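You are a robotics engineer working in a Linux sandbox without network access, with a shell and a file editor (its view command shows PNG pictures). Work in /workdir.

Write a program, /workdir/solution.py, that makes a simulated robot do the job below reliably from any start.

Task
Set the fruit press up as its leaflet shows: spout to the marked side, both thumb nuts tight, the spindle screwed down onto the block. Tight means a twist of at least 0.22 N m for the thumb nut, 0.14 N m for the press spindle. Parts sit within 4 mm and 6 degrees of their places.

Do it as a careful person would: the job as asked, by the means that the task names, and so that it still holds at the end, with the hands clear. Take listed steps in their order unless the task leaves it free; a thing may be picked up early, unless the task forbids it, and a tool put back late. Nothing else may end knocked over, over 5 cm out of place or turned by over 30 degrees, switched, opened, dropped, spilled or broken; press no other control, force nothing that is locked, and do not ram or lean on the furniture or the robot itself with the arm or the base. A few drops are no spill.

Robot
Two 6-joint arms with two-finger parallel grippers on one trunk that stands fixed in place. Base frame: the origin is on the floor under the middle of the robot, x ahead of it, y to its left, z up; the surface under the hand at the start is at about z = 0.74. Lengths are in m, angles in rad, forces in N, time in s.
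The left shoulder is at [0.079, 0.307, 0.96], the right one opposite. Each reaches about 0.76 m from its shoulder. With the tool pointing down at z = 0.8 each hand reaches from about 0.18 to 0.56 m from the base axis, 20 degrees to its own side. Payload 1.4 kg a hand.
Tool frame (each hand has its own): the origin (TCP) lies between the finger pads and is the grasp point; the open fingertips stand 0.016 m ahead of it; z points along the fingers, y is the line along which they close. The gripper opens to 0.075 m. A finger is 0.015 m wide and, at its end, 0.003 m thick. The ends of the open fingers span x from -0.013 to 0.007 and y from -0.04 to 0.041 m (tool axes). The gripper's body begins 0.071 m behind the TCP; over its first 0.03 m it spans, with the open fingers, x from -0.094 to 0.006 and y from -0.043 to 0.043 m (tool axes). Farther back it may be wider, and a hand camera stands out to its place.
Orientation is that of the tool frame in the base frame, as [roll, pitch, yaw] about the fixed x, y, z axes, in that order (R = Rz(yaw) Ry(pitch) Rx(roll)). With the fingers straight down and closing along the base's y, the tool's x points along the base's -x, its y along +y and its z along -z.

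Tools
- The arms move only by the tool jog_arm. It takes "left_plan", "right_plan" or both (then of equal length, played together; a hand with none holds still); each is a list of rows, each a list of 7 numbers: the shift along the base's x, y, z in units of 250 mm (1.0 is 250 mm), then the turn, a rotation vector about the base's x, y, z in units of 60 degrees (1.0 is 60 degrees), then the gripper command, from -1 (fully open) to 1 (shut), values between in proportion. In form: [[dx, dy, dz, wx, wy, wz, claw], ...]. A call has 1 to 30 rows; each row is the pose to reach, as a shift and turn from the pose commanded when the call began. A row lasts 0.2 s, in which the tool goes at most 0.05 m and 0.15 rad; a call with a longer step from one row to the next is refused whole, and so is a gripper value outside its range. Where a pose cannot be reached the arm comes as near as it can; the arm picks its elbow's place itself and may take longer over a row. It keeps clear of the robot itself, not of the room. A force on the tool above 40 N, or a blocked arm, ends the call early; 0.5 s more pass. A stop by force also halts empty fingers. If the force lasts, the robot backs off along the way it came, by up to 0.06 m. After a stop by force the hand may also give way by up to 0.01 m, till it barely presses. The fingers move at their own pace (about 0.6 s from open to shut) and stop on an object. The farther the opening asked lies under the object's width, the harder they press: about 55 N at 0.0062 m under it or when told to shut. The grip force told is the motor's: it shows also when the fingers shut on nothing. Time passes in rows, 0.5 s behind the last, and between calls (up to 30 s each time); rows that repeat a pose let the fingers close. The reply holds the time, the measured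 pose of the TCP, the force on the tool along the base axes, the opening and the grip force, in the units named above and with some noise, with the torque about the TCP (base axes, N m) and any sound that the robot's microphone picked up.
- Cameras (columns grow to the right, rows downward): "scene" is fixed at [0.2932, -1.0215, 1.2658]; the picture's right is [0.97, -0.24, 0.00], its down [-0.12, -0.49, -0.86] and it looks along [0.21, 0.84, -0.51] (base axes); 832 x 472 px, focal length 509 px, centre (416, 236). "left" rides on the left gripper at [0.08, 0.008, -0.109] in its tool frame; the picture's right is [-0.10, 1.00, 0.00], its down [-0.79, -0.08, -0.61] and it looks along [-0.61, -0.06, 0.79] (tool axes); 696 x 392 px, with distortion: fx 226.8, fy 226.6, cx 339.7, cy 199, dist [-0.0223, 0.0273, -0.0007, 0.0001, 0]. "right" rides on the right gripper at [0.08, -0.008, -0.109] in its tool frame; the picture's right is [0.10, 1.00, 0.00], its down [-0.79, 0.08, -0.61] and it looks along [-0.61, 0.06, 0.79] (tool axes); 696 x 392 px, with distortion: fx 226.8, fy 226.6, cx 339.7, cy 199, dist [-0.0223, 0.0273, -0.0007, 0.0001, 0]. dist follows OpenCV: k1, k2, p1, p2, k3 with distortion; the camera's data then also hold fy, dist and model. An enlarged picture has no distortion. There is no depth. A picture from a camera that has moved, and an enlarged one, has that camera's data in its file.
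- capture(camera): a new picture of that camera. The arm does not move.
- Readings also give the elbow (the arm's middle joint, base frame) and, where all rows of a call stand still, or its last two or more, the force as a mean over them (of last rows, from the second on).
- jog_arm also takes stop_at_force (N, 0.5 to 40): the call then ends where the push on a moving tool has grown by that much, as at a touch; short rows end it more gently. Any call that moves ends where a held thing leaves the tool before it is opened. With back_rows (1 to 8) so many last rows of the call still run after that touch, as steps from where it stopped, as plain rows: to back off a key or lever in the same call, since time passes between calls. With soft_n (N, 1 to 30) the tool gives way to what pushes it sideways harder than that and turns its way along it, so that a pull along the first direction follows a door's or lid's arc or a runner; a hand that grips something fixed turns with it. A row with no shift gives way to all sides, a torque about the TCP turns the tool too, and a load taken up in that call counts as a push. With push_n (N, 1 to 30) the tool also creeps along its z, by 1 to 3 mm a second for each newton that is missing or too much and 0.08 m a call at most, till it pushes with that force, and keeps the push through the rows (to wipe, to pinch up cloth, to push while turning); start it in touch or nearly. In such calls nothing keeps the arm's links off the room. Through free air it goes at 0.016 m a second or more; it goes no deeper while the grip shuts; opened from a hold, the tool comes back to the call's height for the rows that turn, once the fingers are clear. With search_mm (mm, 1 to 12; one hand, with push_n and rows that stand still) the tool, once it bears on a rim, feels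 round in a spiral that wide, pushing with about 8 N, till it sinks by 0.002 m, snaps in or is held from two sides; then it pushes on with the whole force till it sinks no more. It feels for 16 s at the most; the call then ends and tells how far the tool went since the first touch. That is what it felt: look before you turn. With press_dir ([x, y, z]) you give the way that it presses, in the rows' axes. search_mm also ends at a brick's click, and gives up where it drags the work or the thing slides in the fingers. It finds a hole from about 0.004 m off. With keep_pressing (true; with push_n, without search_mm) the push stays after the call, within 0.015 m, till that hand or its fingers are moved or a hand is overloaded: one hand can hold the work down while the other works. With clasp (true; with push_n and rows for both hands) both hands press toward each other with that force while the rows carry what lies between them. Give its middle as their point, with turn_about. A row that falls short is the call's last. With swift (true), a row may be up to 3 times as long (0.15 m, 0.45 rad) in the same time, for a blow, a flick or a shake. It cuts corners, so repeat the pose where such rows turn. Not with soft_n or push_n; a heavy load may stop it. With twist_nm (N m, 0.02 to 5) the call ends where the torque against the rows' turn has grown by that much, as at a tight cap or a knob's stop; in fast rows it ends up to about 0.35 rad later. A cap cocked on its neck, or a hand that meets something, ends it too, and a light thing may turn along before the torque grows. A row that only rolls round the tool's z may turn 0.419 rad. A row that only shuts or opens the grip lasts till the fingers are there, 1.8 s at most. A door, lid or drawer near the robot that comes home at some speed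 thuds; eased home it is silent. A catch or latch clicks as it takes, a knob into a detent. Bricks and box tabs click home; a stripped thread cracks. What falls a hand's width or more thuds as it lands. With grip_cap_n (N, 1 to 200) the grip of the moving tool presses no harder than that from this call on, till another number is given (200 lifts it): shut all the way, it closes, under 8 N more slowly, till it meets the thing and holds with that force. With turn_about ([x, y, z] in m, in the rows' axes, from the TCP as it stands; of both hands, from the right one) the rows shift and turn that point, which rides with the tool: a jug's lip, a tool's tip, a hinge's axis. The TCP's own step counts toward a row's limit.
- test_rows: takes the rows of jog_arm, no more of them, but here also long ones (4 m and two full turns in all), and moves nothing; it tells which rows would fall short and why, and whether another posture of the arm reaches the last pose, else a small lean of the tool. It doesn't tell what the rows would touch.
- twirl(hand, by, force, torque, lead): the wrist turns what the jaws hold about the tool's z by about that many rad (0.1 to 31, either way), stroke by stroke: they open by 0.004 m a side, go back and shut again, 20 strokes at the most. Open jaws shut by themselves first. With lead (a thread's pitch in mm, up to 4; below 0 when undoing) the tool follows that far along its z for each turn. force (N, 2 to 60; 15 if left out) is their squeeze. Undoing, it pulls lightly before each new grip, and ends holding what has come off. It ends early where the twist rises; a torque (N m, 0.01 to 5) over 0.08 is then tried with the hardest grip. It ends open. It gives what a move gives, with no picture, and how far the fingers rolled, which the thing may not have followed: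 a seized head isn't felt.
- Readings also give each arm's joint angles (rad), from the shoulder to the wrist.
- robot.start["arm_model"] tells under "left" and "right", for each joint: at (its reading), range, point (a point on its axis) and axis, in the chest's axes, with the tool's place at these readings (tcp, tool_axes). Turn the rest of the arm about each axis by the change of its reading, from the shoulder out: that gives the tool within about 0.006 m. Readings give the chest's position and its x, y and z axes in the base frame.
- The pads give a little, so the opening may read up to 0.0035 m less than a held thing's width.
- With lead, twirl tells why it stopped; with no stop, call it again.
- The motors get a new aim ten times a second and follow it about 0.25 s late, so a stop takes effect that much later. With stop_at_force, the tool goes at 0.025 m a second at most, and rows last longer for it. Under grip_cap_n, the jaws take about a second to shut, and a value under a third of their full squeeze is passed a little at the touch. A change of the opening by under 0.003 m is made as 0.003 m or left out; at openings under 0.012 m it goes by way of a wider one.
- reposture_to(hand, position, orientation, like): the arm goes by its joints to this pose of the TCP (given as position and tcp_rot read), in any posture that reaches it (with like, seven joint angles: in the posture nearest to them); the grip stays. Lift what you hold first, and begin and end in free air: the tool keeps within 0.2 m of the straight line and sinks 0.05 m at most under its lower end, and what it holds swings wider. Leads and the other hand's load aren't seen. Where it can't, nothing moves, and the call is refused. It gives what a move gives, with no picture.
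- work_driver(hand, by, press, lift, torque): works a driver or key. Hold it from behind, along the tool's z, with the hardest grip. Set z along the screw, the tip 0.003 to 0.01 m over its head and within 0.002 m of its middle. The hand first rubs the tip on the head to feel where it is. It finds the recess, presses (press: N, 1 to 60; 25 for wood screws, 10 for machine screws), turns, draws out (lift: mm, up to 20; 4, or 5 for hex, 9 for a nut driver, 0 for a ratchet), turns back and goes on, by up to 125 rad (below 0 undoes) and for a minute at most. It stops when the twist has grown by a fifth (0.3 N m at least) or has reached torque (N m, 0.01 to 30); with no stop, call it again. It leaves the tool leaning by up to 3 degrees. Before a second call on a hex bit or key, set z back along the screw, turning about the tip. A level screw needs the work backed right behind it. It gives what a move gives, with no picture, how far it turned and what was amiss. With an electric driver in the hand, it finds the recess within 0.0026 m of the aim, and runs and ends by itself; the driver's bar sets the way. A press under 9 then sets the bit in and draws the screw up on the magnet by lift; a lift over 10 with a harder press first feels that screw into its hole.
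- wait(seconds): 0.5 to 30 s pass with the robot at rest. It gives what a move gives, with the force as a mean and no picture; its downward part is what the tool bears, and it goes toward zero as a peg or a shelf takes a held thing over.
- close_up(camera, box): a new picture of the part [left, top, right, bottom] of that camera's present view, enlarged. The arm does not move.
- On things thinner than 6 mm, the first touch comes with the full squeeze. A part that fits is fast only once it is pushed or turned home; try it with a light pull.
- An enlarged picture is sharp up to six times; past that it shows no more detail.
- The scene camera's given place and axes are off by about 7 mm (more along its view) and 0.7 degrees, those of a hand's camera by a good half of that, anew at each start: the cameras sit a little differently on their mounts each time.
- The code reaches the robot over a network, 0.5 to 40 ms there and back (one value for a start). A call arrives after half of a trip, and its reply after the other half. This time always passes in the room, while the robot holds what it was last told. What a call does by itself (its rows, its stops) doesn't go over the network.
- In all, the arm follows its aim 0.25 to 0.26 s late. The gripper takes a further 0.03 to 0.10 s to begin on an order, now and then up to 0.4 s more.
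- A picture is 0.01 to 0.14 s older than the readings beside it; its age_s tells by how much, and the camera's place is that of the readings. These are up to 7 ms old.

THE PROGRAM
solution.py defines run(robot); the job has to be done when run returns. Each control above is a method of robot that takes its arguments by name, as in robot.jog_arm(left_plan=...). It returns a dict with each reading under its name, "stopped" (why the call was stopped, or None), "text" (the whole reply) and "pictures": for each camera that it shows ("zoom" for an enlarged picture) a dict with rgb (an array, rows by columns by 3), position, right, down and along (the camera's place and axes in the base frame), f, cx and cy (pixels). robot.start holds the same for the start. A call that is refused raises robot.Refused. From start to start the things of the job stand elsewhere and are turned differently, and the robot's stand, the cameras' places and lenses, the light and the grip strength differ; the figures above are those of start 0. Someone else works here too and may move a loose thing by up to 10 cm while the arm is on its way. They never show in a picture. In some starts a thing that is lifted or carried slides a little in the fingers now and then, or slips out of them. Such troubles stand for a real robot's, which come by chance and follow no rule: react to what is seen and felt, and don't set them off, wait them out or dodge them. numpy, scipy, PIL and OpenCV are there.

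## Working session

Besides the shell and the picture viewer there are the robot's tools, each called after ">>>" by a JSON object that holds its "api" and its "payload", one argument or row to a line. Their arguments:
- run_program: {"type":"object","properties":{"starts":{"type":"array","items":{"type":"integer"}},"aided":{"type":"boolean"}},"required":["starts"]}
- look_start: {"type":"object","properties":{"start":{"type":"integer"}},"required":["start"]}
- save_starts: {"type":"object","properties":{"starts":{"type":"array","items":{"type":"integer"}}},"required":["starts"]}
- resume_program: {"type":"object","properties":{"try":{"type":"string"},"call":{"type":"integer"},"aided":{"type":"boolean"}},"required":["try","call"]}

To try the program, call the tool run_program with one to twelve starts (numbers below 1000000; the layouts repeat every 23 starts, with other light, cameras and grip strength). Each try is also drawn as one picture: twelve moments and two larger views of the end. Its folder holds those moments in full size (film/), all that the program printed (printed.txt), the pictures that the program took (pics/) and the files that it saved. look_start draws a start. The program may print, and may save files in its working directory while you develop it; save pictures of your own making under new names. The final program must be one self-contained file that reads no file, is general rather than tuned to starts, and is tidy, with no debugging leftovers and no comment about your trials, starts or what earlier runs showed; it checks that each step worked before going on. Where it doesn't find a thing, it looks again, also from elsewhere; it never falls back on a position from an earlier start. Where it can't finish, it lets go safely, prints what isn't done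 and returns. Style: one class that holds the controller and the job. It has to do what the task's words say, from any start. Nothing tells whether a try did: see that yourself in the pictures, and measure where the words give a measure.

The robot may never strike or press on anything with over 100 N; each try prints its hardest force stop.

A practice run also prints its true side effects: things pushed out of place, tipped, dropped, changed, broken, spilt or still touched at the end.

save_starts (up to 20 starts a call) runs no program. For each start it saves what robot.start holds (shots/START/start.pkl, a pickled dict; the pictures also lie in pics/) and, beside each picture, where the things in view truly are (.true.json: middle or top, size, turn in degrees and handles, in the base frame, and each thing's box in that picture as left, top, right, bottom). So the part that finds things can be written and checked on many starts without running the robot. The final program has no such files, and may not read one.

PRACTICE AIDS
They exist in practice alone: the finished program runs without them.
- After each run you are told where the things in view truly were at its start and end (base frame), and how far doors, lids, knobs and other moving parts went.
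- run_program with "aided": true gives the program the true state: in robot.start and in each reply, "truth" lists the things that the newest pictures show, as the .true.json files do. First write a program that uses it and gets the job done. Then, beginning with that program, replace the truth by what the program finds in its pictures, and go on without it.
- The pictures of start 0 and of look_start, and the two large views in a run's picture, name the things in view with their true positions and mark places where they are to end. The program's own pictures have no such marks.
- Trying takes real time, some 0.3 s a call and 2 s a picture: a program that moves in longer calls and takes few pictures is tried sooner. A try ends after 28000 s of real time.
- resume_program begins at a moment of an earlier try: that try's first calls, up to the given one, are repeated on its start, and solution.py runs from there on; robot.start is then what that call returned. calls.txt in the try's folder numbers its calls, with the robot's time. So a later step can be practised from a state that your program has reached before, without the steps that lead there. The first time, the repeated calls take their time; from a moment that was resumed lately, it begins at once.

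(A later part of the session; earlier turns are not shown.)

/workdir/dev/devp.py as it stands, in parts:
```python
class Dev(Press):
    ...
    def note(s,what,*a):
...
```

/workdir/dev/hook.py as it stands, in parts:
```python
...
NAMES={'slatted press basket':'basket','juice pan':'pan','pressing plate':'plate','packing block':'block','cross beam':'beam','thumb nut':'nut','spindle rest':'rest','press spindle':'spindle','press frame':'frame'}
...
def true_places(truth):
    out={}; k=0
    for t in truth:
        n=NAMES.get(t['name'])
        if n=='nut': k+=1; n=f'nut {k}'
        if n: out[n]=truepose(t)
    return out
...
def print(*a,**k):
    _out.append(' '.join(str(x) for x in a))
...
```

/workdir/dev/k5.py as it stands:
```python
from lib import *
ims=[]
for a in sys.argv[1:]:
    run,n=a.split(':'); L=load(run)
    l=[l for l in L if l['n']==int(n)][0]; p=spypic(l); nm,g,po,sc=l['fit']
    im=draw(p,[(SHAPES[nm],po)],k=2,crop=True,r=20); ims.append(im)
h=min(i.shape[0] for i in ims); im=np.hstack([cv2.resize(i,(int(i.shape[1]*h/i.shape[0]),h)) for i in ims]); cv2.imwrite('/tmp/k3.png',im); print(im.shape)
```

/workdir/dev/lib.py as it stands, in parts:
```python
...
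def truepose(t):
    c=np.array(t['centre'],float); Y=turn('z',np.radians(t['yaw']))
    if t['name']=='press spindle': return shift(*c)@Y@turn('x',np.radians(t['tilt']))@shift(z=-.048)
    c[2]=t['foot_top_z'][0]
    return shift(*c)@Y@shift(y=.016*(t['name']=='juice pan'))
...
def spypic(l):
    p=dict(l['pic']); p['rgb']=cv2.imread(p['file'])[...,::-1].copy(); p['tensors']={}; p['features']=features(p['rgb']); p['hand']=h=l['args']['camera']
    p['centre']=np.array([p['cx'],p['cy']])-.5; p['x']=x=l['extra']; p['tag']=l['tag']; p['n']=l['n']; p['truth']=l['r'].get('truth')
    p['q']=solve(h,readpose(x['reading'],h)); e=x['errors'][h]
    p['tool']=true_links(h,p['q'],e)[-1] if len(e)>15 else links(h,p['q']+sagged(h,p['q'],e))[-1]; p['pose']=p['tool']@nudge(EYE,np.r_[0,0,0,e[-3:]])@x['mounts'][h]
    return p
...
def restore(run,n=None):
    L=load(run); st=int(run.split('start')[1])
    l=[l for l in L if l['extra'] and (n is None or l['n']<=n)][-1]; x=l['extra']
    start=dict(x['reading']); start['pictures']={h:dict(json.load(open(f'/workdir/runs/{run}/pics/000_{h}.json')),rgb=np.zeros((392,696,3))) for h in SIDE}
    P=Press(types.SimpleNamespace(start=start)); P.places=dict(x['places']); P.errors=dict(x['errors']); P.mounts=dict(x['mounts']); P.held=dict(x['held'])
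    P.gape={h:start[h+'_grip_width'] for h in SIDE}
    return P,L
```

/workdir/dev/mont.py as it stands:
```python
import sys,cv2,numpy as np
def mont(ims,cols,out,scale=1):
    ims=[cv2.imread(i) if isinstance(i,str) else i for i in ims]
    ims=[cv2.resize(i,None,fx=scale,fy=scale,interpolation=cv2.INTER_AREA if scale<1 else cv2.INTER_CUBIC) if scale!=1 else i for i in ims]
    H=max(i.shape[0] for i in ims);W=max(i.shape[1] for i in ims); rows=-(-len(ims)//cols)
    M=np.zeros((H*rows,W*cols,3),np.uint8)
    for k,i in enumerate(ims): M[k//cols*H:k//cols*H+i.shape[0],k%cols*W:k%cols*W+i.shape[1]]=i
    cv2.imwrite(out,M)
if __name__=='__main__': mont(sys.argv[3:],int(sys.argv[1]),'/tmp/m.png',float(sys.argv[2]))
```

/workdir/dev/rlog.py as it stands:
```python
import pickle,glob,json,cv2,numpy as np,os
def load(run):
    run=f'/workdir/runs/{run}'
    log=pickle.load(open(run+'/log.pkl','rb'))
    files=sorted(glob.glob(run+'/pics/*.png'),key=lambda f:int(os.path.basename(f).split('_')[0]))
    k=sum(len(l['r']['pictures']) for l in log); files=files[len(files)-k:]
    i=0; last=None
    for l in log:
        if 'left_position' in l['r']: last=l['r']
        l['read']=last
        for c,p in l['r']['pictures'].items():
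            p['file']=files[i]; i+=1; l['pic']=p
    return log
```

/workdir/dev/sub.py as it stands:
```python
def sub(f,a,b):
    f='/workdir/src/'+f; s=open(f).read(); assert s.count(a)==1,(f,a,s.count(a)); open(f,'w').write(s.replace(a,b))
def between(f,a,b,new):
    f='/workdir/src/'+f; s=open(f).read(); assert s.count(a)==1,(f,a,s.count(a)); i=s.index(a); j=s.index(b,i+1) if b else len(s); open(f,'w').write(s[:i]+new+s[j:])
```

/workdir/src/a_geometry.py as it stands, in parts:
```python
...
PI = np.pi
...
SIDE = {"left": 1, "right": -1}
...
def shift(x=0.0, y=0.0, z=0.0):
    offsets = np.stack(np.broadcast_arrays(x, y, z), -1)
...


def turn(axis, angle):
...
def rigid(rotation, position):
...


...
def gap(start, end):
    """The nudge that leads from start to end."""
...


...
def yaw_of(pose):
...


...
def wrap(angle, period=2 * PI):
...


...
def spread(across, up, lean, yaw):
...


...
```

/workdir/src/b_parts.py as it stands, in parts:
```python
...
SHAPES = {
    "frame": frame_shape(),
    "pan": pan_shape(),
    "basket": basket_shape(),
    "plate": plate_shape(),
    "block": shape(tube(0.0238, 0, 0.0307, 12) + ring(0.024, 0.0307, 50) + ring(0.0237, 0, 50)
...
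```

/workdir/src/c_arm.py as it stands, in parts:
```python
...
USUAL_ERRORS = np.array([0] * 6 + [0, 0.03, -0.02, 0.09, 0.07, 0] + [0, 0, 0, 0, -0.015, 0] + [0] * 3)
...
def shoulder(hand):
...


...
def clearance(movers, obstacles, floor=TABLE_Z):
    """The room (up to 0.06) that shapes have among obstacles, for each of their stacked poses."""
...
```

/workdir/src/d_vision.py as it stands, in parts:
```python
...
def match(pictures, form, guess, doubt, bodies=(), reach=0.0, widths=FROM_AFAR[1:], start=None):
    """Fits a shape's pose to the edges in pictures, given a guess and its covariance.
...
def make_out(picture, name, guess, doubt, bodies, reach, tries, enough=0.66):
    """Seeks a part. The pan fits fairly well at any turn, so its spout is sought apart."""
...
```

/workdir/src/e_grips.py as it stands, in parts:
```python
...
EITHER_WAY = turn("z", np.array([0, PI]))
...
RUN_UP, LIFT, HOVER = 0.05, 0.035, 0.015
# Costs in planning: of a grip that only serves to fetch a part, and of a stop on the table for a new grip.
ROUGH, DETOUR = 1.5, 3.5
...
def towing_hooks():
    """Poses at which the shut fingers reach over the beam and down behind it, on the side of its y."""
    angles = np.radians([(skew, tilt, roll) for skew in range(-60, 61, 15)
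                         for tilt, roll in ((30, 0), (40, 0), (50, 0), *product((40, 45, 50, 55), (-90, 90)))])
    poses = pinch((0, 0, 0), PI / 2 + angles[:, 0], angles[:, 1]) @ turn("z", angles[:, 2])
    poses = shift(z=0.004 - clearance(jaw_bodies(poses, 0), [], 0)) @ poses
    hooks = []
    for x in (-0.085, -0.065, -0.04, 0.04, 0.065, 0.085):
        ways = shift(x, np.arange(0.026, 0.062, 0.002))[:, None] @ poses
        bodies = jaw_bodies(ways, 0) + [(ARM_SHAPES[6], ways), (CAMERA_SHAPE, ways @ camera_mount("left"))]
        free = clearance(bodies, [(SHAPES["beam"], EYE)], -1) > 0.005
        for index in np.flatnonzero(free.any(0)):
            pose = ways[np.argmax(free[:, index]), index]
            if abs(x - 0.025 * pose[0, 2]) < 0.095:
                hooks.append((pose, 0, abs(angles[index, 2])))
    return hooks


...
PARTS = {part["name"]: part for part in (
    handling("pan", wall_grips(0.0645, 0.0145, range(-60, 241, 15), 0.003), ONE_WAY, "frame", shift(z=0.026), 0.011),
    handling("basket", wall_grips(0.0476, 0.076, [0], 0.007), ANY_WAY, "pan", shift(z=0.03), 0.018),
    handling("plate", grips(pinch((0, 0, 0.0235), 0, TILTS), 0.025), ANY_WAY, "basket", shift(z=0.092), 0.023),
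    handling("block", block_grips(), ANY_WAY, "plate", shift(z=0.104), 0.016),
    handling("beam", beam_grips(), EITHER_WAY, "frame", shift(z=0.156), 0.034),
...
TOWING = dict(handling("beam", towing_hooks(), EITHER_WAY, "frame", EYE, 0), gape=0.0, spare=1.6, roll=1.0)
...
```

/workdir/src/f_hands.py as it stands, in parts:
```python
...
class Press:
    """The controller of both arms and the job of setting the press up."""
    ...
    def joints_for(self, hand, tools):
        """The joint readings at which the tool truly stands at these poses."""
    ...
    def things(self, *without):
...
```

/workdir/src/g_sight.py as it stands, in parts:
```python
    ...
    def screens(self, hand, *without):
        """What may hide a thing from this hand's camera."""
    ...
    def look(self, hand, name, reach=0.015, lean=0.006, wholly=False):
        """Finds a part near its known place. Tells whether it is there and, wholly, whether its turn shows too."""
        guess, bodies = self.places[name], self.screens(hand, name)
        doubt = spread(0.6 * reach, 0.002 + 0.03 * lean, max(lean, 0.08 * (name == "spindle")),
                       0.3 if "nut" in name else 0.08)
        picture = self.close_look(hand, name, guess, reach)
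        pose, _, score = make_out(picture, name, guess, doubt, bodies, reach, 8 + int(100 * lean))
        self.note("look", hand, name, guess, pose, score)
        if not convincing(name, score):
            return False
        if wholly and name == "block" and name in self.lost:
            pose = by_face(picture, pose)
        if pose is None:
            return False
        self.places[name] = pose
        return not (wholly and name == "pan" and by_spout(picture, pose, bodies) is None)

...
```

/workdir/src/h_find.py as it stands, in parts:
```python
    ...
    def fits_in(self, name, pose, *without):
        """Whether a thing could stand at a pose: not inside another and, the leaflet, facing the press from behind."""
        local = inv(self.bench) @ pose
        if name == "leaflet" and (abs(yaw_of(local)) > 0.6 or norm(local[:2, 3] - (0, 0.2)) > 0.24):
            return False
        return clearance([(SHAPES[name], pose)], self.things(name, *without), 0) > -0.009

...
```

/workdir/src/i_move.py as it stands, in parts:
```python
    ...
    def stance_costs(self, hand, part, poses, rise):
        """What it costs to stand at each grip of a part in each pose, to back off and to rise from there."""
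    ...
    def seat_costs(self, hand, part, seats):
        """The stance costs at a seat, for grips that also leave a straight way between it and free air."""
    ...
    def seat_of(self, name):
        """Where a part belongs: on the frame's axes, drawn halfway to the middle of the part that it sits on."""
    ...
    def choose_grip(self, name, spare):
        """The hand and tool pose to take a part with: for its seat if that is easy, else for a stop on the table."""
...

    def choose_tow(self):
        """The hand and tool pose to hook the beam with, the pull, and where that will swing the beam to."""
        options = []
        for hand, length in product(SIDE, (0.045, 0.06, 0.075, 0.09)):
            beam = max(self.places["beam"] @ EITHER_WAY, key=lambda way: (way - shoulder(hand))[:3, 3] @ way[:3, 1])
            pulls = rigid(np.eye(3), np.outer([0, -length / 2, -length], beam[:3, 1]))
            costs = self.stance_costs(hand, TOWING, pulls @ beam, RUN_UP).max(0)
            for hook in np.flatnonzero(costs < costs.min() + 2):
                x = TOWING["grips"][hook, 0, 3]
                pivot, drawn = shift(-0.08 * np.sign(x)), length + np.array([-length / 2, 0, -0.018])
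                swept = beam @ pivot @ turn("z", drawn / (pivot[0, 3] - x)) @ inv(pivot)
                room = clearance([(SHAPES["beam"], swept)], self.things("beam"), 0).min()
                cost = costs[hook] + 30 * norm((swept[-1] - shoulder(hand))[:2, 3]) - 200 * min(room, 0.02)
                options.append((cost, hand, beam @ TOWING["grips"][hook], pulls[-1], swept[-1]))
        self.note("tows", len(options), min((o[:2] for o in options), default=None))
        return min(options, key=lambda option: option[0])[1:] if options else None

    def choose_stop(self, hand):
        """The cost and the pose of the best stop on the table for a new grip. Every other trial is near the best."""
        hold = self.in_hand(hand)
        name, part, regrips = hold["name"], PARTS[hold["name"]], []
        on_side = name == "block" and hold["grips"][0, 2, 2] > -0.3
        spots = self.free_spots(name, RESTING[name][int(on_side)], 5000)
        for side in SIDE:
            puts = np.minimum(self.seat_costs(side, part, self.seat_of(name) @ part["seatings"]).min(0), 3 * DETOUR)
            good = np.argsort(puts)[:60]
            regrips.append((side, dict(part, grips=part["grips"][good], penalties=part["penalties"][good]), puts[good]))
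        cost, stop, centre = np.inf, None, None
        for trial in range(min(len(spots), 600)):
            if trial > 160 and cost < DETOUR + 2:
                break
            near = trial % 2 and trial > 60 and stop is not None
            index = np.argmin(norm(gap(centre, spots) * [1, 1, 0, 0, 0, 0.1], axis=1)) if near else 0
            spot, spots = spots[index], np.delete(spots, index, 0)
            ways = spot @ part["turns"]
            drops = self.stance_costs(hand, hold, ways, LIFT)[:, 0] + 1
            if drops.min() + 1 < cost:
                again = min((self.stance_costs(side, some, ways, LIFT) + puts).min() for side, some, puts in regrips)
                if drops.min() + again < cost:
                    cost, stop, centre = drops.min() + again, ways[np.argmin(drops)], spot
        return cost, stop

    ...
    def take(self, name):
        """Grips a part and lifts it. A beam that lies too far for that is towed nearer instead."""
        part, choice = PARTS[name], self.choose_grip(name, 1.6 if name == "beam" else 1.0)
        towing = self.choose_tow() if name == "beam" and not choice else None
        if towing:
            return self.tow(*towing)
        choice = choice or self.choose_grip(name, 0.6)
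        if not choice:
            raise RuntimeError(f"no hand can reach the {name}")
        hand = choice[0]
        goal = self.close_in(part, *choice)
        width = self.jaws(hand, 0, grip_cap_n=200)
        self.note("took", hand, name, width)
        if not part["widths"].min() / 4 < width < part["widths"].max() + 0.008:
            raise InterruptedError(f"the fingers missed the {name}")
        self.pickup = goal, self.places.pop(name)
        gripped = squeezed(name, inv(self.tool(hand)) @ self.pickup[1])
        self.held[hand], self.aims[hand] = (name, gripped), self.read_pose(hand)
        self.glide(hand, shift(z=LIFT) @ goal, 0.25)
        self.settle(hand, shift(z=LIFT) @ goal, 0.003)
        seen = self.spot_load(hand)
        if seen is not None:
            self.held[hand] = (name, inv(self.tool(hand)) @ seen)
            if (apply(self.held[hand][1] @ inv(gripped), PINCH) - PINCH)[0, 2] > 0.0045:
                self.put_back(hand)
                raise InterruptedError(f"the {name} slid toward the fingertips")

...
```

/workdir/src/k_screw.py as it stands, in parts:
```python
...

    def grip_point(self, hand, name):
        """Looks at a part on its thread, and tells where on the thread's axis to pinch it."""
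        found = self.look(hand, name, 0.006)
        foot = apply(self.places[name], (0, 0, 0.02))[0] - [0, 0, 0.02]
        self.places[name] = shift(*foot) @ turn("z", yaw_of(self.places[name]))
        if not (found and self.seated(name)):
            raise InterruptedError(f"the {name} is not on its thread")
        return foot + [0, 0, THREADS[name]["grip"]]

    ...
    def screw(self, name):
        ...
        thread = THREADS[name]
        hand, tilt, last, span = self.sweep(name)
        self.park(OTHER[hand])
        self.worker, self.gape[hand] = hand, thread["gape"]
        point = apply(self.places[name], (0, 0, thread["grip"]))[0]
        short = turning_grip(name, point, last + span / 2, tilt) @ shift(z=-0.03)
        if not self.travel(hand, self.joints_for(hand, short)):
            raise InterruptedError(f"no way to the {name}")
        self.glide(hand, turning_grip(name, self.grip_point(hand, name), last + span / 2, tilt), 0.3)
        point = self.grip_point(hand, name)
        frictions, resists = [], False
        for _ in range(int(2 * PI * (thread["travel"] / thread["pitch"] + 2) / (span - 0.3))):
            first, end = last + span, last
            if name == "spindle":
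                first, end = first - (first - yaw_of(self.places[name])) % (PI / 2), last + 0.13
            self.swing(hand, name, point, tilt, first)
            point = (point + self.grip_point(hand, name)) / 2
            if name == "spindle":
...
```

```bash
cd /workdir/dev; cat > t21.py <<'P'
from lib import *
import types
T=json.load(open('truth.json'))
for st in map(int,sys.argv[1:]):
    start=pickle.load(open(f'../shots/{st}/start.pkl','rb')); self=P=Press(types.SimpleNamespace(start=start)); P.errors={h:USUAL_ERRORS for h in SIDE}
    P.places=true_places(T[str(st)]); P.bench=P.places['frame']; P.fence=(.5,-1)
    for n in ('pan','basket','plate','block'): P.places[n]=P.seat_of(n)
    print('layout',st,P.places['beam'][:2,3],np.degrees(yaw_of(P.places['beam'])).round())
    for hand, length in product(SIDE, (0.045, 0.06, 0.075, 0.09)):
        beam = max(self.places["beam"] @ EITHER_WAY, key=lambda way: (way - shoulder(hand))[:3, 3] @ way[:3, 1])
        pulls = rigid(np.eye(3), np.outer([0, -length / 2, -length], beam[:3, 1]))
        costs = self.stance_costs(hand, TOWING, pulls @ beam, RUN_UP).max(0)
        xs=TOWING["grips"][:, 0, 3].round(3); o=''
        for x0 in (-0.085, -0.065, -0.04, 0.04, 0.065, 0.085):
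            c=np.where(abs(xs-x0)<.008,costs,np.inf)
            if np.isfinite(c.min()):
                x=x0; pivot, drawn = shift(-0.08 * np.sign(x)), length + np.array([-length / 2, 0, -0.018])
                swept = beam @ pivot @ turn("z", drawn / (pivot[0, 3] - x)) @ inv(pivot)
                room = clearance([(SHAPES["beam"], swept)], self.things("beam"), 0)
                tk=[min(self.stance_costs(h,dict(PARTS['beam'],spare=s),swept[-1]@EITHER_WAY,LIFT).min() for h in SIDE) for s in(1.6,1)]
                o+=f' | x{x} c{c.min():.1f} r{room[1]*1000:.0f}/{room[2]*1000:.0f} t{tk[0]:.1f}/{tk[1]:.1f}'
        if o: print(' ',hand[0],length,o)
P
OMP_NUM_THREADS=1 python t21.py 1 12 17 0
```

```text
layout 1 [ 0.659 -0.235] -84.0
  r 0.045  | x-0.085 c2.1 r8/26 tinf/inf | x-0.065 c1.4 r1/22 tinf/inf | x-0.04 c1.2 r-9/16 tinf/4.5 | x0.04 c1.2 r36/48 tinf/4.2 | x0.065 c1.2 r41/50 tinf/4.8 | x0.085 c1.2 r44/53 tinf/inf
  r 0.06  | x-0.085 c2.1 r-7/11 tinf/4.2 | x-0.065 c1.4 r-10/5 tinf/3.9 | x-0.04 c1.2 r-10/-5 tinf/3.7 | x0.04 c1.2 r26/38 tinf/3.6 | x0.065 c1.2 r33/43 tinf/3.7 | x0.085 c1.2 r37/46 tinf/3.9
  r 0.075  | x-0.085 c2.1 r-10/-4 tinf/3.7 | x-0.065 c2.2 r-10/-10 tinf/3.7 | x-0.04 c1.4 r-10/-10 t2.4/2.4 | x0.04 c1.2 r17/28 t1.4/1.4 | x0.065 c1.2 r25/34 t2.0/2.0 | x0.085 c1.2 r29/38 tinf/3.6
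  r 0.09  | x-0.085 c2.1 r-10/-10 tinf/3.4 | x-0.065 c2.2 r-10/-10 t2.1/2.1 | x-0.04 c1.4 r-10/-10 tinf/inf | x0.04 c1.2 r9/19 t1.4/1.4 | x0.065 c1.2 r17/26 t1.4/1.4 | x0.085 c1.2 r23/31 t1.5/1.5
layout 12 [ 0.632 -0.149] 97.0
  l 0.045  | x-0.085 c2.6 r10/18 tinf/4.8
  l 0.06  | x-0.085 c2.6 r2/12 t2.7/2.7
  l 0.075  | x-0.085 c2.6 r-3/4 t2.2/2.2
  l 0.09  | x-0.085 c2.6 r-3/-3 t2.1/2.1
  r 0.045  | x-0.085 c1.3 r10/18 tinf/4.8 | x-0.065 c1.4 r7/16 tinf/4.6 | x-0.04 c1.3 r1/14 tinf/3.2
  r 0.06  | x-0.085 c1.3 r2/12 t2.7/2.7 | x-0.065 c1.4 r-2/9 t2.5/2.5 | x-0.04 c1.3 r-3/3 t2.2/2.2
  r 0.075  | x-0.085 c1.3 r-3/4 t2.2/2.2 | x-0.065 c1.4 r-3/-0 t2.1/2.1 | x-0.04 c2.0 r-3/-3 t3.0/2.8
  r 0.09  | x-0.085 c1.3 r-3/-3 t2.1/2.1 | x-0.065 c1.4 r-3/-3 tinf/3.0 | x-0.04 c2.0 r-3/-3 t2.7/2.7
layout 17 [ 0.648 -0.385] -99.0
  r 0.045  | x-0.085 c1.2 r19/24 tinf/4.4 | x-0.065 c1.2 r16/23 tinf/4.1 | x-0.04 c1.2 r12/21 tinf/3.9 | x0.04 c1.3 r-1/7 tinf/3.8 | x0.065 c1.3 r-2/11 tinf/4.1 | x0.085 c1.6 r3/14 tinf/4.3
  r 0.06  | x-0.085 c1.2 r12/20 tinf/3.7 | x-0.065 c1.2 r9/18 tinf/3.6 | x-0.04 c1.2 r3/13 tinf/2.7 | x0.04 c1.3 r-1/-5 t2.1/2.1 | x0.065 c1.3 r-4/1 tinf/3.6 | x0.085 c1.6 r-3/4 tinf/3.7
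  r 0.075  | x-0.085 c1.2 r6/14 tinf/2.8 | x-0.065 c1.2 r1/10 t1.7/1.7 | x-0.04 c1.2 r-1/4 t1.3/1.3 | x0.04 c1.3 r3/-3 t1.4/1.4 | x0.065 c1.3 r-0/-1 t1.7/1.7 | x0.085 c1.7 r-0/-5 t2.2/2.2
  r 0.09  | x-0.085 c1.2 r0/7 t1.4/1.4 | x-0.065 c1.2 r-1/3 t1.4/1.4 | x-0.04 c1.2 r-1/-1 t1.4/1.4 | x0.04 c1.3 r12/3 t1.3/1.3 | x0.065 c1.3 r3/-2 t1.4/1.4 | x0.085 c1.7 r-3/-2 t1.4/1.4
layout 0 [ 0.598 -0.392] 86.0
  r 0.045  | x-0.085 c2.3 r23/22 t1.5/1.5 | x-0.065 c1.3 r24/22 t1.3/1.3 | x-0.04 c2.3 r26/23 t1.2/1.2 | x0.04 c1.3 r-6/8 t2.6/2.6 | x0.065 c1.2 r-0/12 tinf/3.1 | x0.085 c1.1 r3/15 tinf/3.1
  r 0.06  | x-0.085 c2.3 r26/23 t1.2/1.2 | x-0.065 c1.3 r28/24 t1.2/1.2 | x-0.04 c2.3 r23/25 t1.3/1.3 | x0.04 c1.4 r-20/-4 t1.5/1.5 | x0.065 c1.2 r-10/2 t1.8/1.8 | x0.085 c1.1 r-5/5 t2.1/2.1
  r 0.075  | x-0.065 c1.3 r20/27 t1.5/1.5 | x-0.04 c2.3 r0/28 t1.4/1.4 | x0.065 c1.7 r-20/-8 t1.4/1.4 | x0.085 c1.2 r-16/-4 t1.5/1.5
  r 0.09  | x-0.065 c2.0 r1/24 t1.7/1.7 | x-0.04 c2.3 r-20/5 tinf/inf | x0.085 c1.5 r-20/-13 t1.4/1.4
```

```bash
cd /workdir/dev; python - <<'P'
from sub import *
between('i_move.py','    def choose_tow(self):','    def choose_stop(','''    def choose_tow(self):
        """The hand and tool pose to hook the beam with, the pull, and where that will swing the beam to."""
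        part, options = PARTS["beam"], []
        for hand, length in product(SIDE, (0.045, 0.06, 0.075, 0.09)):
            beam = max(self.places["beam"] @ EITHER_WAY, key=lambda way: (way - shoulder(hand))[:3, 3] @ way[:3, 1])
            pulls = rigid(np.eye(3), np.outer([0, -length / 2, -length], beam[:3, 1]))
            stances = self.stance_costs(hand, TOWING, pulls @ beam, RUN_UP).max(0)
            for x in HOOK_SPOTS:
                costs = np.where(abs(TOWING["grips"][:, 0, 3] - x) < 0.009, stances, np.inf)
                if np.isfinite(costs.min()):
                    pivot, drawn = shift(-0.08 * np.sign(x)), np.array([length / 2, length - 0.005, length - 0.018])
                    swept = beam @ pivot @ turn("z", drawn / (pivot[0, 3] - x)) @ inv(pivot)
                    room = clearance([(SHAPES["beam"], swept)], self.things("beam"), 0).min()
                    takes = [self.stance_costs(side, part, swept[-1] @ EITHER_WAY, LIFT).min() for side in SIDE]
                    far = norm((swept[-1] - shoulder(hand))[:2, 3])
                    cost = costs.min() + min(*takes, 6) + 30 * far - 200 * min(room, 0.02)
                    options.append((cost, hand, beam @ TOWING["grips"][np.argmin(costs)], pulls[-1], swept[-1]))
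        self.note("tows", len(options), min((o[:2] for o in options), default=None))
        return min(options, key=lambda option: option[0])[1:] if options else None

''')
sub('e_grips.py','''    for x in (-0.085, -0.065, -0.04, 0.04, 0.065, 0.085):''','''    for x in HOOK_SPOTS:''')
sub('e_grips.py','''# Costs in planning''','''HOOK_SPOTS = (-0.085, -0.065, -0.04, 0.04, 0.065, 0.085)
# Costs in planning''')
sub('i_move.py','''        part, options = PARTS["beam"], []
        for hand, length''','''        part, options = dict(PARTS["beam"], spare=TOWING["spare"]), []
        for hand, length''')
sub('i_move.py','''self.choose_grip(name, 1.6 if name == "beam" else 1.0)''','''self.choose_grip(name, TOWING["spare"] if name == "beam" else 1.0)''')
P
(OMP_NUM_THREADS=1 ONLY=beam python t11.py 0 1 4 10  > /tmp/a.txt 2>&1 &  OMP_NUM_THREADS=1 ONLY=beam python t11.py 12 13 15 17 > /tmp/b.txt 2>&1; wait); cat /tmp/a.txt /tmp/b.txt; grep -n "^\[11[4-7][0-9] " ../runs/038_start102/dev.txt | cut -c1-170
```

```text
0 y0.21 beam:TOWrroom0.024x0.07t30p0.06 r2.5/20 (1.3)  7
1 y0.21 beam:TOWrroom-0.010x-0.06t50p0.09 r3.7/20 (1.5)  5
4 y0.21 beam:TOWrroom0.040x0.04t50p0.09 r2.4/50 (0.9)  4
10 y0.21 beam:TOWrroom0.059x-0.04t50p0.09 r2.3/40 (1.1)  4
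12 y0.21 beam:TOWrroom0.012x0.09t50p0.06 l6.2/50 (4.8) r2.6/10 (1.7)  16
13 y0.21 beam:TOWrroom0.060x-0.04t50p0.09 r2.3/40 (1.0)  2
15 y0.21 beam:TOWrroom0.037x-0.04t50p0.09 r2.3/50 (0.9)  2
17 y0.21 beam:TOWrroom0.010x-0.07t50p0.07 r3.9/50 (2.0)  2
774:[1140 1601s] miss spindle [0.1, -0.2, -0.8, 0.0, 0.1, -0.2] F [-2.0, 2.5, 0.1] vs true [0.3, -0.6, -0.2, -0.0, -0.1, 20.0]
775:[1141 1602s] miss spindle [-1.0, -0.8, -0.8, 0.3, 0.3, -0.2] F [-0.2, 1.3, 1.2] vs true [1.4, -0.1, -0.2, -0.4, -0.2, 19.9]
776:[1141 1602s] miss spindle [-1.0, -0.8, -0.8, 0.3, 0.3, -0.2] F [-0.2, 1.3, 1.2] vs true [1.4, -0.1, -0.2, -0.4, -0.2, 19.9]
777:[1145 1606s] bearing left frame 0.71 [0.3, -0.6, -1.3, 0.1, 0.0, -0.0] 
778:[1146 1606s] gauge left spindle 0.52 [1.7, -2.1, 2.0, -0.3, -0.5, 0.9] vs true [3.6, -2.1, 1.7, -0.7, -0.7, 20.8]
779:[1147 1606s] bearing right frame 0.8 [1.0, -0.9, -0.3, -0.1, -0.0, -0.1] 
780:[1148 1606s] gauge right spindle 0.49 [-2.0, 0.2, 1.1, 0.3, -0.1, 0.2] vs true [-0.1, 0.2, 0.8, -0.0, -0.4, 20.2]
781:[1150 1611s] bearing right frame 0.84 [-0.5, -0.4, -0.1, -0.0, 0.1, -0.1] 
782:[1151 1611s] gauge right spindle 0.59 [-0.6, 2.5, 1.1, 3.5, 0.1, -0.3] vs true [1.3, 2.4, 0.8, 3.1, -0.8, 19.6]
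783:[1151 1611s] seated spindle ([0.2, 0.9, 2.0, 0.4, -0.0, 0.5], 'vs true [0.6, 0.1, 1.0, 0.4, -0.1, 20.3]', 'z', 0.15)
784:[1151 1611s] sweep spindle (np.float64(1.6734243236405737), 'right', np.float64(0.7853981633974483), np.float64(-0.6108652381980153), np.float64(1.832595714594046))
785:[1154 1622s] look right spindle 0.5 [-1.3, -0.2, -2.3, -0.8, 1.3, 5.2] vs true [-0.8, -0.1, -1.4, -0.1, 1.3, 25.4]
786:[1156 1624s] look right spindle 0.42 [0.7, 0.1, -0.6, -1.2, 2.5, -2.2] vs true [0.4, 0.1, -1.9, -0.6, 2.7, 23.3]
788:[1161 1631s] look right spindle 0.45 [2.2, 1.2, 0.5, 1.0, -1.2, -0.2] vs true [1.9, 1.3, -0.9, 0.7, -1.4, 25.2]
789:[1163 1636s] look right spindle 0.52 [-0.9, -2.4, -0.1, -2.3, 0.5, 0.4] vs true [1.0, -1.1, -1.1, -1.5, -0.4, 25.6]
790:[1166 1643s] look left spindle 0.48 [5.8, -0.9, 2.2, 0.5, -3.2, -3.1] vs true [6.8, -2.1, 1.1, -1.7, -3.7, 22.5]
791:[1169 1650s] look right spindle 0.58 [-2.6, 3.8, -1.4, 1.2, 1.6, 2.0] vs true [4.2, 1.8, -0.3, -0.2, -2.3, 24.5]
792:[1171 1654s] look right spindle 0.57 [-2.4, -0.1, 0.3, 2.2, 1.6, -4.5] vs true [1.8, 1.7, 0.0, 2.2, -1.2, 20.0]
793:[1174 1663s] look left spindle 0.63 [-1.0, -5.4, 1.3, -6.1, 0.6, 1.3] vs true [0.9, -3.7, 1.3, -3.7, 0.5, 21.3]
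```

```bash
cd /workdir/dev; python k5.py 038_start102:1151 038_start102:1156 038_start102:1169 038_start102:1174; sed -n 735,773p ../runs/038_start102/dev.txt | grep -v "lead\|bearing" | cut -c1-170
```

```text
(439, 1106, 3)
[1097 1554s] look left spindle 0.52 [-0.2, 1.2, -0.4, -1.0, -0.8, -0.9] vs true [3.1, 0.3, -1.7, 1.0, 0.5, 0.4]
[1105 1562s] took left spindle 0.0107
[1108 1564s] hold left spindle 0.54 [0.2, 0.5, -0.2, 0.5, -0.7, 0.5] 
[1108 1564s] plan spindle left cost 1.17 final tilt 80 heading -27 at 
[1115 1580s] hold left spindle 0.73 [-1.9, 1.1, -0.7, 0.9, 1.7, 0.0] 
[1117 1580s] gauge left spindle 0.77 [-1.6, 1.0, -0.3, 0.6, 1.1, 0.0] vs true [1.2, -0.7, 0.2, -0.3, -1.0, 9.6]
[1120 1583s] gauge right spindle 0.46 [-3.2, 1.8, 0.0, 0.6, 2.0, 1.7] vs true [-0.3, 0.1, 0.6, -0.2, -0.2, 11.3]
[1120 1583s] miss spindle [5.2, -2.1, -9.6, -1.7, -3.2, -1.4] F [-0.4, 0.0, -1.2] vs true [-0.1, 0.3, 0.5, -0.1, -0.4, 11.1]
[1124 1586s] gauge left spindle 0.8 [1.6, -0.6, -0.9, 0.3, -0.4, 0.0] vs true [3.6, 1.2, -1.0, 0.0, -0.2, 11.9]
[1126 1586s] gauge right spindle 0.47 [-0.7, -0.3, -0.0, -1.5, 1.1, -2.2] vs true [1.4, 1.5, -0.1, -1.6, 1.4, 9.7]
[1129 1589s] gauge right spindle 0.48 [-3.9, -2.0, 2.5, 0.9, -2.0, 0.2] vs true [-2.9, -0.3, 2.5, 0.5, -1.9, 12.1]
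[1129 1589s] miss spindle [1.1, 1.0, -0.1, -0.1, 0.2, 0.9] F [-0.5, 0.4, -1.1] vs true [0.3, 1.2, 0.1, 0.1, -0.2, 10.9]
[1134 1593s] miss spindle [0.1, 0.3, -33.7, 0.0, -0.0, -0.2] F [-1.9, 1.7, 0.6] vs true [-0.7, -0.2, -0.3, -0.0, 0.0, 10.0]
[1135 1594s] miss spindle [-1.0, -0.0, -31.4, 0.4, 0.3, -0.3] F [0.0, -1.2, 0.8] vs true [0.4, 0.2, 0.4, -0.4, -0.2, 11.1]
[1136 1596s] miss spindle [0.2, -0.2, -24.6, -0.0, 0.1, 0.2] F [-1.2, 0.6, -0.5] vs true [0.2, 0.4, -0.4, 0.0, -0.1, 10.6]
[1137 1597s] miss spindle [-0.2, 0.3, -18.3, -0.1, 0.0, 0.1] F [-0.3, -0.6, 0.6] vs true [0.6, 0.9, 0.3, 0.1, -0.0, 10.6]
[1138 1598s] miss spindle [1.0, 0.5, -10.3, -0.2, -0.0, 0.2] F [-3.7, 4.0, 1.3] vs true [0.1, -0.8, -0.7, -0.3, -0.8, 10.6]
[1139 1600s] miss spindle [-0.8, 0.0, -4.5, 0.1, -0.1, -0.1] F [1.5, -0.1, 1.3] vs true [0.2, 1.2, -0.5, -0.1, 0.1, 10.9]
```

View /tmp/k3.png

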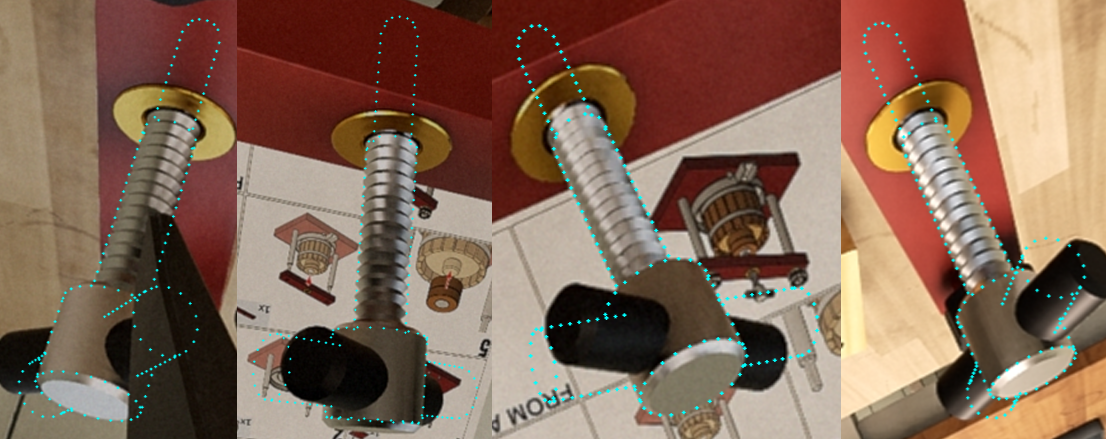

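```bash
cd /workdir/dev; cat > t22.py <<'P'
from lib import *
res=[]
for run in sys.argv[1:]:
    L=load(run)
    ls=[l for l in L if l.get('tag')=='look' and l['fit'][0]=='spindle' and l['fit'][1][2,2]>.9]
    for l in ls[:3]+ls[3::6]:
        P,_=restore(run,l['n']); p=spypic(l); g=l['fit'][1]; h=p['hand']; bodies=P.screens(h,'spindle')
        T=[truepose(t) for t in p['truth'] if t['name']=='press spindle']; F=[truepose(t) for t in p['truth'] if NAMES.get(t['name'])=='frame']
        if not T or not F: continue
        o=[]
        for sd,tries,off in((.08,8,0),(.3,8,0),(.3,8,.4),(.3,8,-.4)):
            reach=.006; doubt=spread(.6*reach,.002+.03*.006,.08,sd)
            pose,_,sc=make_out(p,'spindle',g@turn('z',off),doubt,bodies,reach,tries)
            e=gap(T[0],F[0]@inv(P.places['frame'])@pose); o+=[sc,np.degrees(wrap(yaw_of(F[0]@inv(P.places['frame'])@pose)-yaw_of(T[0]),PI)),norm(e[:2])*1000]
        print(run,l['n'],np.round(o,2).tolist(),flush=True)
P
(OMP_NUM_THREADS=1 python t22.py 038_start102 038_start95 038_start119 > /tmp/a.txt 2>&1 &  OMP_NUM_THREADS=1 python t22.py 038_start105 038_start116 037_start70 > /tmp/b.txt 2>&1; wait); cat /tmp/a.txt /tmp/b.txt
```

```text
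038_start102 1154 [0.5, 25.45, 0.77, 0.64, -1.07, 1.32, 0.64, -1.05, 1.3, 0.64, -1.09, 1.34]
038_start102 1156 [0.42, 23.3, 0.39, 0.52, 4.95, 2.44, 0.44, 8.66, 1.21, 0.64, -1.18, 0.74]
038_start102 1161 [0.45, 25.12, 0.48, 0.77, 0.34, 1.94, 0.46, 3.67, 2.66, 0.77, 0.33, 1.94]
038_start102 1163 [0.53, 26.98, 0.89, 0.72, 0.55, 1.42, 0.53, 70.44, 0.62, 0.72, 0.35, 1.32]
038_start95 1128 [0.66, 1.46, 0.46, 0.66, 1.51, 0.48, 0.66, 1.55, 0.5, 0.61, -4.61, 2.04]
038_start95 1130 [0.68, 1.69, 1.99, 0.68, 1.69, 1.98, 0.68, 1.74, 1.97, 0.68, 1.65, 2.03]
038_start95 1132 [0.65, 1.12, 1.14, 0.65, 0.72, 1.17, 0.63, 4.16, 0.99, 0.63, -0.18, 1.21]
038_start95 1138 [0.7, 0.14, 1.34, 0.7, 0.1, 1.35, 0.7, 0.15, 1.34, 0.71, 0.05, 1.33]
038_start95 1173 [0.67, -0.73, 1.04, 0.68, -0.7, 1.06, 0.68, -0.65, 1.05, 0.67, -0.79, 1.03]
038_start95 1206 [0.68, -0.56, 1.5, 0.68, -0.52, 1.5, 0.68, -0.38, 1.49, 0.68, -0.65, 1.51]
038_start119 1006 [0.62, 0.63, 0.6, 0.62, 2.7, 2.28, 0.61, 3.86, 2.36, 0.62, -3.09, 0.71]
038_start119 1008 [0.6, 1.77, 0.61, 0.62, 4.43, 2.31, 0.62, 4.4, 2.36, 0.59, -4.16, 0.86]
038_start119 1010 [0.63, 1.88, 0.49, 0.63, 1.26, 0.44, 0.62, 6.1, 0.12, 0.62, -1.96, 0.61]
038_start119 1016 [0.65, -0.32, 3.46, 0.64, -0.32, 3.48, 0.57, 6.07, 2.33, 0.65, -0.38, 3.49]
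038_start119 1051 [0.64, -0.57, 3.54, 0.64, -0.52, 3.52, 0.64, -0.46, 3.5, 0.64, -0.6, 3.55]
038_start119 1091 [0.66, -0.54, 2.61, 0.66, -0.42, 2.66, 0.66, -0.14, 2.62, 0.66, -0.64, 2.57]
038_start105 999 [0.66, -2.79, 2.57, 0.66, -2.87, 2.64, 0.66, -2.83, 2.62, 0.66, -2.9, 2.66]
038_start105 1001 [0.65, -2.98, 2.22, 0.65, -2.98, 2.22, 0.65, -2.94, 2.19, 0.65, -3.02, 2.25]
038_start105 1003 [0.61, -0.03, 2.32, 0.61, 0.02, 2.33, 0.61, 0.05, 2.33, 0.54, -3.65, 2.16]
038_start105 1009 [0.63, 1.27, 0.67, 0.63, 2.79, 0.66, 0.61, 3.2, 0.8, 0.58, -17.66, 1.01]
038_start105 1042 [0.63, 0.68, 0.47, 0.64, 0.83, 0.32, 0.62, 6.66, 0.96, 0.62, -8.99, 0.17]
038_start105 1074 [0.63, -0.97, 1.23, 0.66, -8.14, 1.27, 0.58, 13.57, 0.65, 0.63, -9.51, 1.01]
038_start116 950 [0.61, -1.56, 2.33, 0.61, -2.24, 1.8, 0.6, -1.73, 2.08, 0.61, -2.38, 1.72]
038_start116 952 [0.63, -1.96, 3.8, 0.63, -1.97, 3.79, 0.62, -1.91, 3.82, 0.63, -2.07, 3.73]
038_start116 954 [0.65, -2.8, 4.83, 0.65, -3.15, 4.8, 0.63, 5.51, 4.85, 0.65, -3.77, 4.78]
038_start116 960 [0.56, -1.21, 0.68, 0.56, -0.88, 0.92, 0.56, -0.74, 0.86, 0.54, -1.68, 2.09]
038_start116 993 [0.59, -0.33, 3.2, 0.58, -0.38, 3.18, 0.49, 5.37, 1.04, 0.59, -0.41, 3.14]
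038_start116 1026 [0.59, -0.43, 2.78, 0.59, -0.42, 2.79, 0.59, -0.38, 2.79, 0.59, -0.44, 2.72]
037_start70 1061 [0.61, -0.96, 1.76, 0.61, -1.12, 1.79, 0.61, -2.34, 2.08, 0.61, -2.56, 2.03]
037_start70 1063 [0.62, -2.1, 1.77, 0.63, -2.12, 1.73, 0.62, -1.92, 1.73, 0.62, -2.36, 1.72]
037_start70 1065 [0.65, 0.23, 0.33, 0.65, -4.53, 1.46, 0.62, 2.98, 0.51, 0.63, -6.82, 0.68]
037_start70 1071 [0.63, -0.27, 0.55, 0.64, -0.18, 0.55, 0.63, 0.17, 0.56, 0.63, -1.48, 0.63]
037_start70 1103 [0.65, -0.38, 1.05, 0.65, -0.25, 1.07, 0.65, 0.14, 1.16, 0.65, -0.54, 1.06]
037_start70 1136 [0.64, 0.32, 1.25, 0.64, 0.44, 1.24, 0.65, 1.07, 1.31, 0.64, 0.1, 1.28]
```

```bash
cd /workdir/dev; python - <<'P'
from sub import *
sub('g_sight.py','''        doubt = spread(0.6 * reach, 0.002 + 0.03 * lean, max(lean, 0.08 * (name == "spindle")),
                       0.3 if "nut" in name else 0.08)
''','''        spin = 0.3 if "nut" in name or name == "spindle" and wholly and guess[2, 2] > 0.9 else 0.08
        doubt = spread(0.6 * reach, 0.002 + 0.03 * lean, max(lean, 0.08 * (name == "spindle")), spin)
''')
sub('k_screw.py','''    def grip_point(self, hand, name):''','''    def grip_point(self, hand, name, wholly=False):''')
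sub('k_screw.py','''self.look(hand, name, 0.006)''','''self.look(hand, name, 0.006, wholly=wholly)''')
sub('k_screw.py','''self.grip_point(hand, name), last + span / 2, tilt), 0.3)
        point = self.grip_point(hand, name)''','''self.grip_point(hand, name, True), last + span / 2, tilt), 0.3)
        point = self.grip_point(hand, name, True)''')
sub('h_find.py','''        """Whether a thing could stand at a pose: not inside another and, the leaflet, facing the press from behind."""''','''        """Whether a thing could be at a pose: on the press or not inside another; the leaflet behind the press."""''')
sub('h_find.py','''        return clearance([(SHAPES[name], pose)], self.things(name, *without), 0) > -0.009''','''        return local[2, 3] > 0.1 or clearance([(SHAPES[name], pose)], self.things(name, *without), 0) > -0.009''')
sub('i_move.py','''30 * far - 200 * min(room, 0.02)''','''30 * far - 200 * min(room, 0.02) + 5 * (room < 0)''')
P
cat > t23.py <<'P'
from lib import *
import re
for run in sys.argv[1:]:
    txt=open(f'../runs/{run}/dev.txt').read().split('\n')
    n=[int(re.match(r'\[(\d+)',l).group(1)) for l in txt if '] tows' in l][0]
    P,L=restore(run,n); P.bench=P.places['frame']; P.fence=(.5,-1); P.held=dict.fromkeys(SIDE); o=run+' '; cost=[]; P.note=lambda w,n,b: cost.append(b[0] if b else 0)
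    n='beam'
    for k in range(4):
        c=P.choose_grip(n,1.6)
        if c: o+=f'take {c[0][0]}{cost[-1]:.1f}'; break
        h,Tl,pull,end=P.choose_tow(); near=min((clearance([(SHAPES[n],end)],[(SHAPES[m],p)],0),m) for m,p in P.places.items() if m!=n)
        o+=f"TOW{h[0]} room {near[0]:.3f} {near[1]} x{(inv(P.places[n])@Tl)[0,3]:.2f} t{np.degrees(np.arccos(-Tl[2,2])):.0f} p{norm(pull[:3,3]):.3f} | "; P.places[n]=end
    print(o,flush=True)
P
(OMP_NUM_THREADS=1 python t23.py 037_start58 037_start63 037_start70 037_start81 037_start84 037_start93 > /tmp/a.txt 2>&1 &  OMP_NUM_THREADS=1 python t23.py 038_start102 038_start105 038_start116 038_start119 038_start92 038_start63 > /tmp/b.txt 2>&1; wait); cat /tmp/a.txt /tmp/b.txt
```

```text
037_start58 TOWr room 0.019 frame x-0.08 t50 p0.045 | TOWr room -0.005 frame x-0.07 t50 p0.090 | take r3.8
037_start63 TOWr room 0.006 spindle x-0.08 t50 p0.090 | take r4.5
037_start70 TOWr room 0.028 frame x0.04 t40 p0.075 | take r2.6
037_start81 TOWr room 0.018 frame x-0.09 t50 p0.045 | TOWr room -0.005 frame x-0.07 t50 p0.090 | take r3.9
037_start84 TOWr room 0.037 spindle x-0.04 t50 p0.090 | take r2.4
037_start93 TOWr room 0.016 leaflet x-0.08 t50 p0.045 | TOWr room 0.021 frame x0.04 t50 p0.075 | take r3.1
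038_start102 TOWr room 0.060 basket x-0.04 t50 p0.090 | take r2.3
038_start105 TOWr room 0.060 basket x-0.04 t50 p0.090 | take r2.6
038_start116 TOWr room 0.015 leaflet x-0.08 t50 p0.045 | TOWr room 0.023 frame x0.04 t50 p0.075 | take r3.0
038_start119 TOWr room 0.040 rest x-0.04 t50 p0.090 | take r2.4
038_start92 TOWr room 0.024 frame x-0.07 t30 p0.060 | take r2.7
038_start63 TOWr room 0.008 spindle x-0.09 t50 p0.090 | take r4.4
```

```bash
cd /workdir/dev; python - <<'P'
from sub import *
between('i_move.py','    def choose_tow(self):','    def choose_stop(','''    def choose_tow(self):
        """The hand and tool pose to hook the beam with, the pull, and where that will swing the beam to."""
        part, options = dict(PARTS["beam"], spare=TOWING["spare"]), []
        for hand, length in product(SIDE, (0.045, 0.06, 0.075, 0.09)):
            beam = max(self.places["beam"] @ EITHER_WAY, key=lambda way: (way - shoulder(hand))[:3, 3] @ way[:3, 1])
            pulls = rigid(np.eye(3), np.outer([0, -length / 2, -length], beam[:3, 1]))
            stances = self.stance_costs(hand, TOWING, pulls @ beam, RUN_UP).max(0)
            for x in HOOK_SPOTS:
                costs = np.where(abs(TOWING["grips"][:, 0, 3] - x) < 0.009, stances, np.inf)
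                pivot, drawn = shift(0.6 * x - 0.12 * np.sign(x)), length - np.array([length / 2, 0.01, 0.018])
                swept = beam @ pivot @ turn("z", drawn / (pivot[0, 3] - x)) @ inv(pivot)
                room = clearance([(SHAPES["beam"], swept)], self.things("beam"), 0).min()
                if np.isfinite(costs.min()) and room > 0:
                    takes = [self.stance_costs(side, part, swept[-1] @ EITHER_WAY, LIFT).min() for side in SIDE]
                    far = norm((swept[-1] - shoulder(hand))[:2, 3])
                    cost = costs.min() + min(*takes, 6) + 30 * far - 200 * min(room, 0.015)
                    options.append((cost, hand, beam @ TOWING["grips"][np.argmin(costs)], pulls[-1], swept[-1]))
        self.note("tows", len(options), min((o[:2] for o in options), default=None))
        return min(options, key=lambda option: option[0])[1:] if options else None

''')
P
sed -i 's/        h,Tl,pull,end=P.choose_tow(); near/        tw=P.choose_tow()\n        if not tw: c=P.choose_grip(n,.6); o+=f"LAX {cost[-1]:.1f}"; break\n        h,Tl,pull,end=tw; near/' t23.py
(OMP_NUM_THREADS=1 python t23.py 037_start58 037_start63 037_start70 037_start81 037_start84 037_start93 > /tmp/a.txt 2>&1 &  OMP_NUM_THREADS=1 python t23.py 038_start102 038_start105 038_start116 038_start119 038_start92 038_start63 > /tmp/b.txt 2>&1; wait); cat /tmp/a.txt /tmp/b.txt
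```

```text
037_start58 TOWr room 0.019 frame x-0.08 t50 p0.045 | TOWr room 0.006 frame x-0.09 t50 p0.045 | LAX 6.5
037_start63 TOWr room 0.008 spindle x-0.08 t50 p0.090 | take r4.4
037_start70 TOWr room 0.026 frame x0.04 t40 p0.075 | take r2.7
037_start81 TOWr room 0.018 frame x-0.09 t50 p0.045 | TOWr room 0.006 frame x-0.09 t50 p0.045 | LAX 6.7
037_start84 TOWr room 0.034 spindle x-0.04 t50 p0.090 | take r2.4
037_start93 TOWr room 0.016 leaflet x-0.06 t50 p0.045 | TOWr room 0.017 frame x0.06 t40 p0.090 | take r3.0
038_start102 TOWr room 0.060 basket x-0.04 t50 p0.090 | take r2.3
038_start105 TOWr room 0.060 basket x-0.04 t50 p0.090 | take r2.6
038_start116 TOWr room 0.015 leaflet x-0.06 t50 p0.045 | TOWr room 0.019 frame x0.06 t40 p0.090 | take r2.9
038_start119 TOWr room 0.041 rest x-0.04 t50 p0.090 | take r2.3
038_start92 TOWr room 0.024 frame x-0.07 t30 p0.060 | take r2.7
038_start63 TOWr room 0.009 spindle x-0.09 t50 p0.090 | take r4.4
```

```bash
cd /workdir/dev; grep -h "plan beam\|tows" ../runs/037_start58/dev.txt ../runs/037_start81/dev.txt ../runs/038_start95/dev.txt | cut -c1-140; cat > t24.py <<'P'
from lib import *
import re
for f in sys.argv[1:]:
    run=f.split('/')[2]; txt=open(f).read().split('\n')
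    ns=[int(re.match(r'\[(\d+)',l).group(1)) for l in txt if '] seated beam' in l]
    if not ns: continue
    P,L=restore(run,ns[-1]); P.bench=P.places['frame']
    if P.bench[0,3]<.52: continue
    el=min(l['r'][h+'_joint angles'][3] for l in L if ns[-1]-22<l['n']<ns[-1]-5 and l['name']=='jog_arm' for h in SIDE)
    part=PARTS['beam']; seats=P.seat_of('beam')@part['seatings']; o=f'{run} frame {P.bench[:2,3]} used elbow {el} '
    for h in SIDE:
        c=P.seat_costs(h,part,seats); t=seats[:,None]@part['grips']; e=P.joints_for(h,np.array([t,shift(z=.049)@t]))[...,2].min(0)
        i=np.unravel_index(np.argmin(c),c.shape); ok=np.isfinite(c)
        if ok.any():
            j=np.unravel_index(np.argmax(np.where(ok,e,0)),c.shape)
            o+=f'| {h[0]} best c{c[i]:.1f} e{e[i]:.2f} widest c{c[j]:.1f} e{e[j]:.2f} n>.58:{(ok&(e>.58)).sum()}/{ok.sum()}'
    print(o,flush=True)
P
OMP_NUM_THREADS=1 python t24.py ../runs/03[678]_start*/dev.txt
```

```text
[410 457s] plan beam left cost inf final tilt 30 heading -83 at [-0.06   0.     0.012]
[410 457s] tows 57 (np.float64(15.111089133329884), 'right')
[436 497s] plan beam left cost 5.9 final tilt 50 heading -62 at [-0.06  -0.     0.012]
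[447 517s] plan beam left cost 3.86 stage [ 0.3254 -0.1905] tilt 51 heading -83 at 
[460 546s] plan beam right cost 1.85 final tilt 10 heading -263 at [-0.     0.     0.012]
[473 566s] plan beam right cost 1.16 final tilt 9 heading -91 at 
[400 425s] plan beam left cost inf final tilt 30 heading -84 at [-0.06  -0.     0.012]
[400 425s] tows 49 (np.float64(15.51844299712636), 'right')
[427 482s] plan beam left cost 5.94 final tilt 50 heading -62 at [-0.06  -0.     0.012]
[445 507s] plan beam left cost 4.51 stage [ 0.3212 -0.1819] tilt 49 heading -82 at 
[459 537s] plan beam right cost 1.85 final tilt 10 heading -262 at [ 0.    -0.     0.012]
[469 555s] plan beam right cost 1.19 final tilt 9 heading -91 at 
[490 547s] plan beam right cost 4.26 final tilt 30 heading -7 at [0.03  0.    0.012]
[501 563s] plan beam right cost 3.02 final tilt 29 heading 90 at 
[507 575s] plan beam right cost 2.13 final tilt 31 heading 90 at 
[509 576s] plan beam right cost 2.05 final tilt 31 heading 90 at 
[538 613s] plan beam right cost 3.06 final tilt 40 heading 35 at [-0.02   0.     0.012]
[554 631s] plan beam right cost 2.16 final tilt 40 heading -270 at 
[571 652s] plan beam right cost 2.52 final tilt 39 heading -270 at 
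[574 655s] plan beam right cost 4.43 stage [ 0.5353 -0.1523] tilt 38 heading -14 at 
[588 685s] plan beam right cost 2.41 final tilt 50 heading -14 at [-0.     0.     0.012]
[602 702s] plan beam right cost 1.05 final tilt 48 heading 90 at Traceback (most recent call last):
  File "/workdir/dev/t24.py", line 7, in <module>
    P,L=restore(run,ns[-1]); P.bench=P.places['frame']
        ~~~~~~~^^^^^^^^^^^^
  File "/workdir/dev/lib.py", line 65, in restore
    start=dict(x['reading']); start['pictures']={h:dict(json.load(open(f'/workdir/runs/{run}/pics/000_{h}.json')),rgb=np.zeros((392,696,3))) for h in SIDE}
                                                                  ~~~~^^^^^^^^^^^^^^^^^^^^^^^^^^^^^^^^^^^^^^^^^^
FileNotFoundError: [Errno 2] No such file or directory: '/workdir/runs/036_start81/pics/000_left.json'
```

```bash
cd /workdir/dev; OMP_NUM_THREADS=1 python t24.py ../runs/03[78]_start*/dev.txt
```

```text
037_start86 frame [ 0.5466 -0.0504] used elbow 0.473 | r best c2.7 e0.49 widest c2.8 e0.52 n>.58:0/4
038_start63 frame [ 0.5482 -0.0512] used elbow 0.475 | r best c2.6 e0.50 widest c2.9 e0.53 n>.58:0/4
038_start88 frame [0.5455 0.0478] used elbow 0.548 | r best c2.4 e0.65 widest c2.4 e0.65 n>.58:2/3
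```

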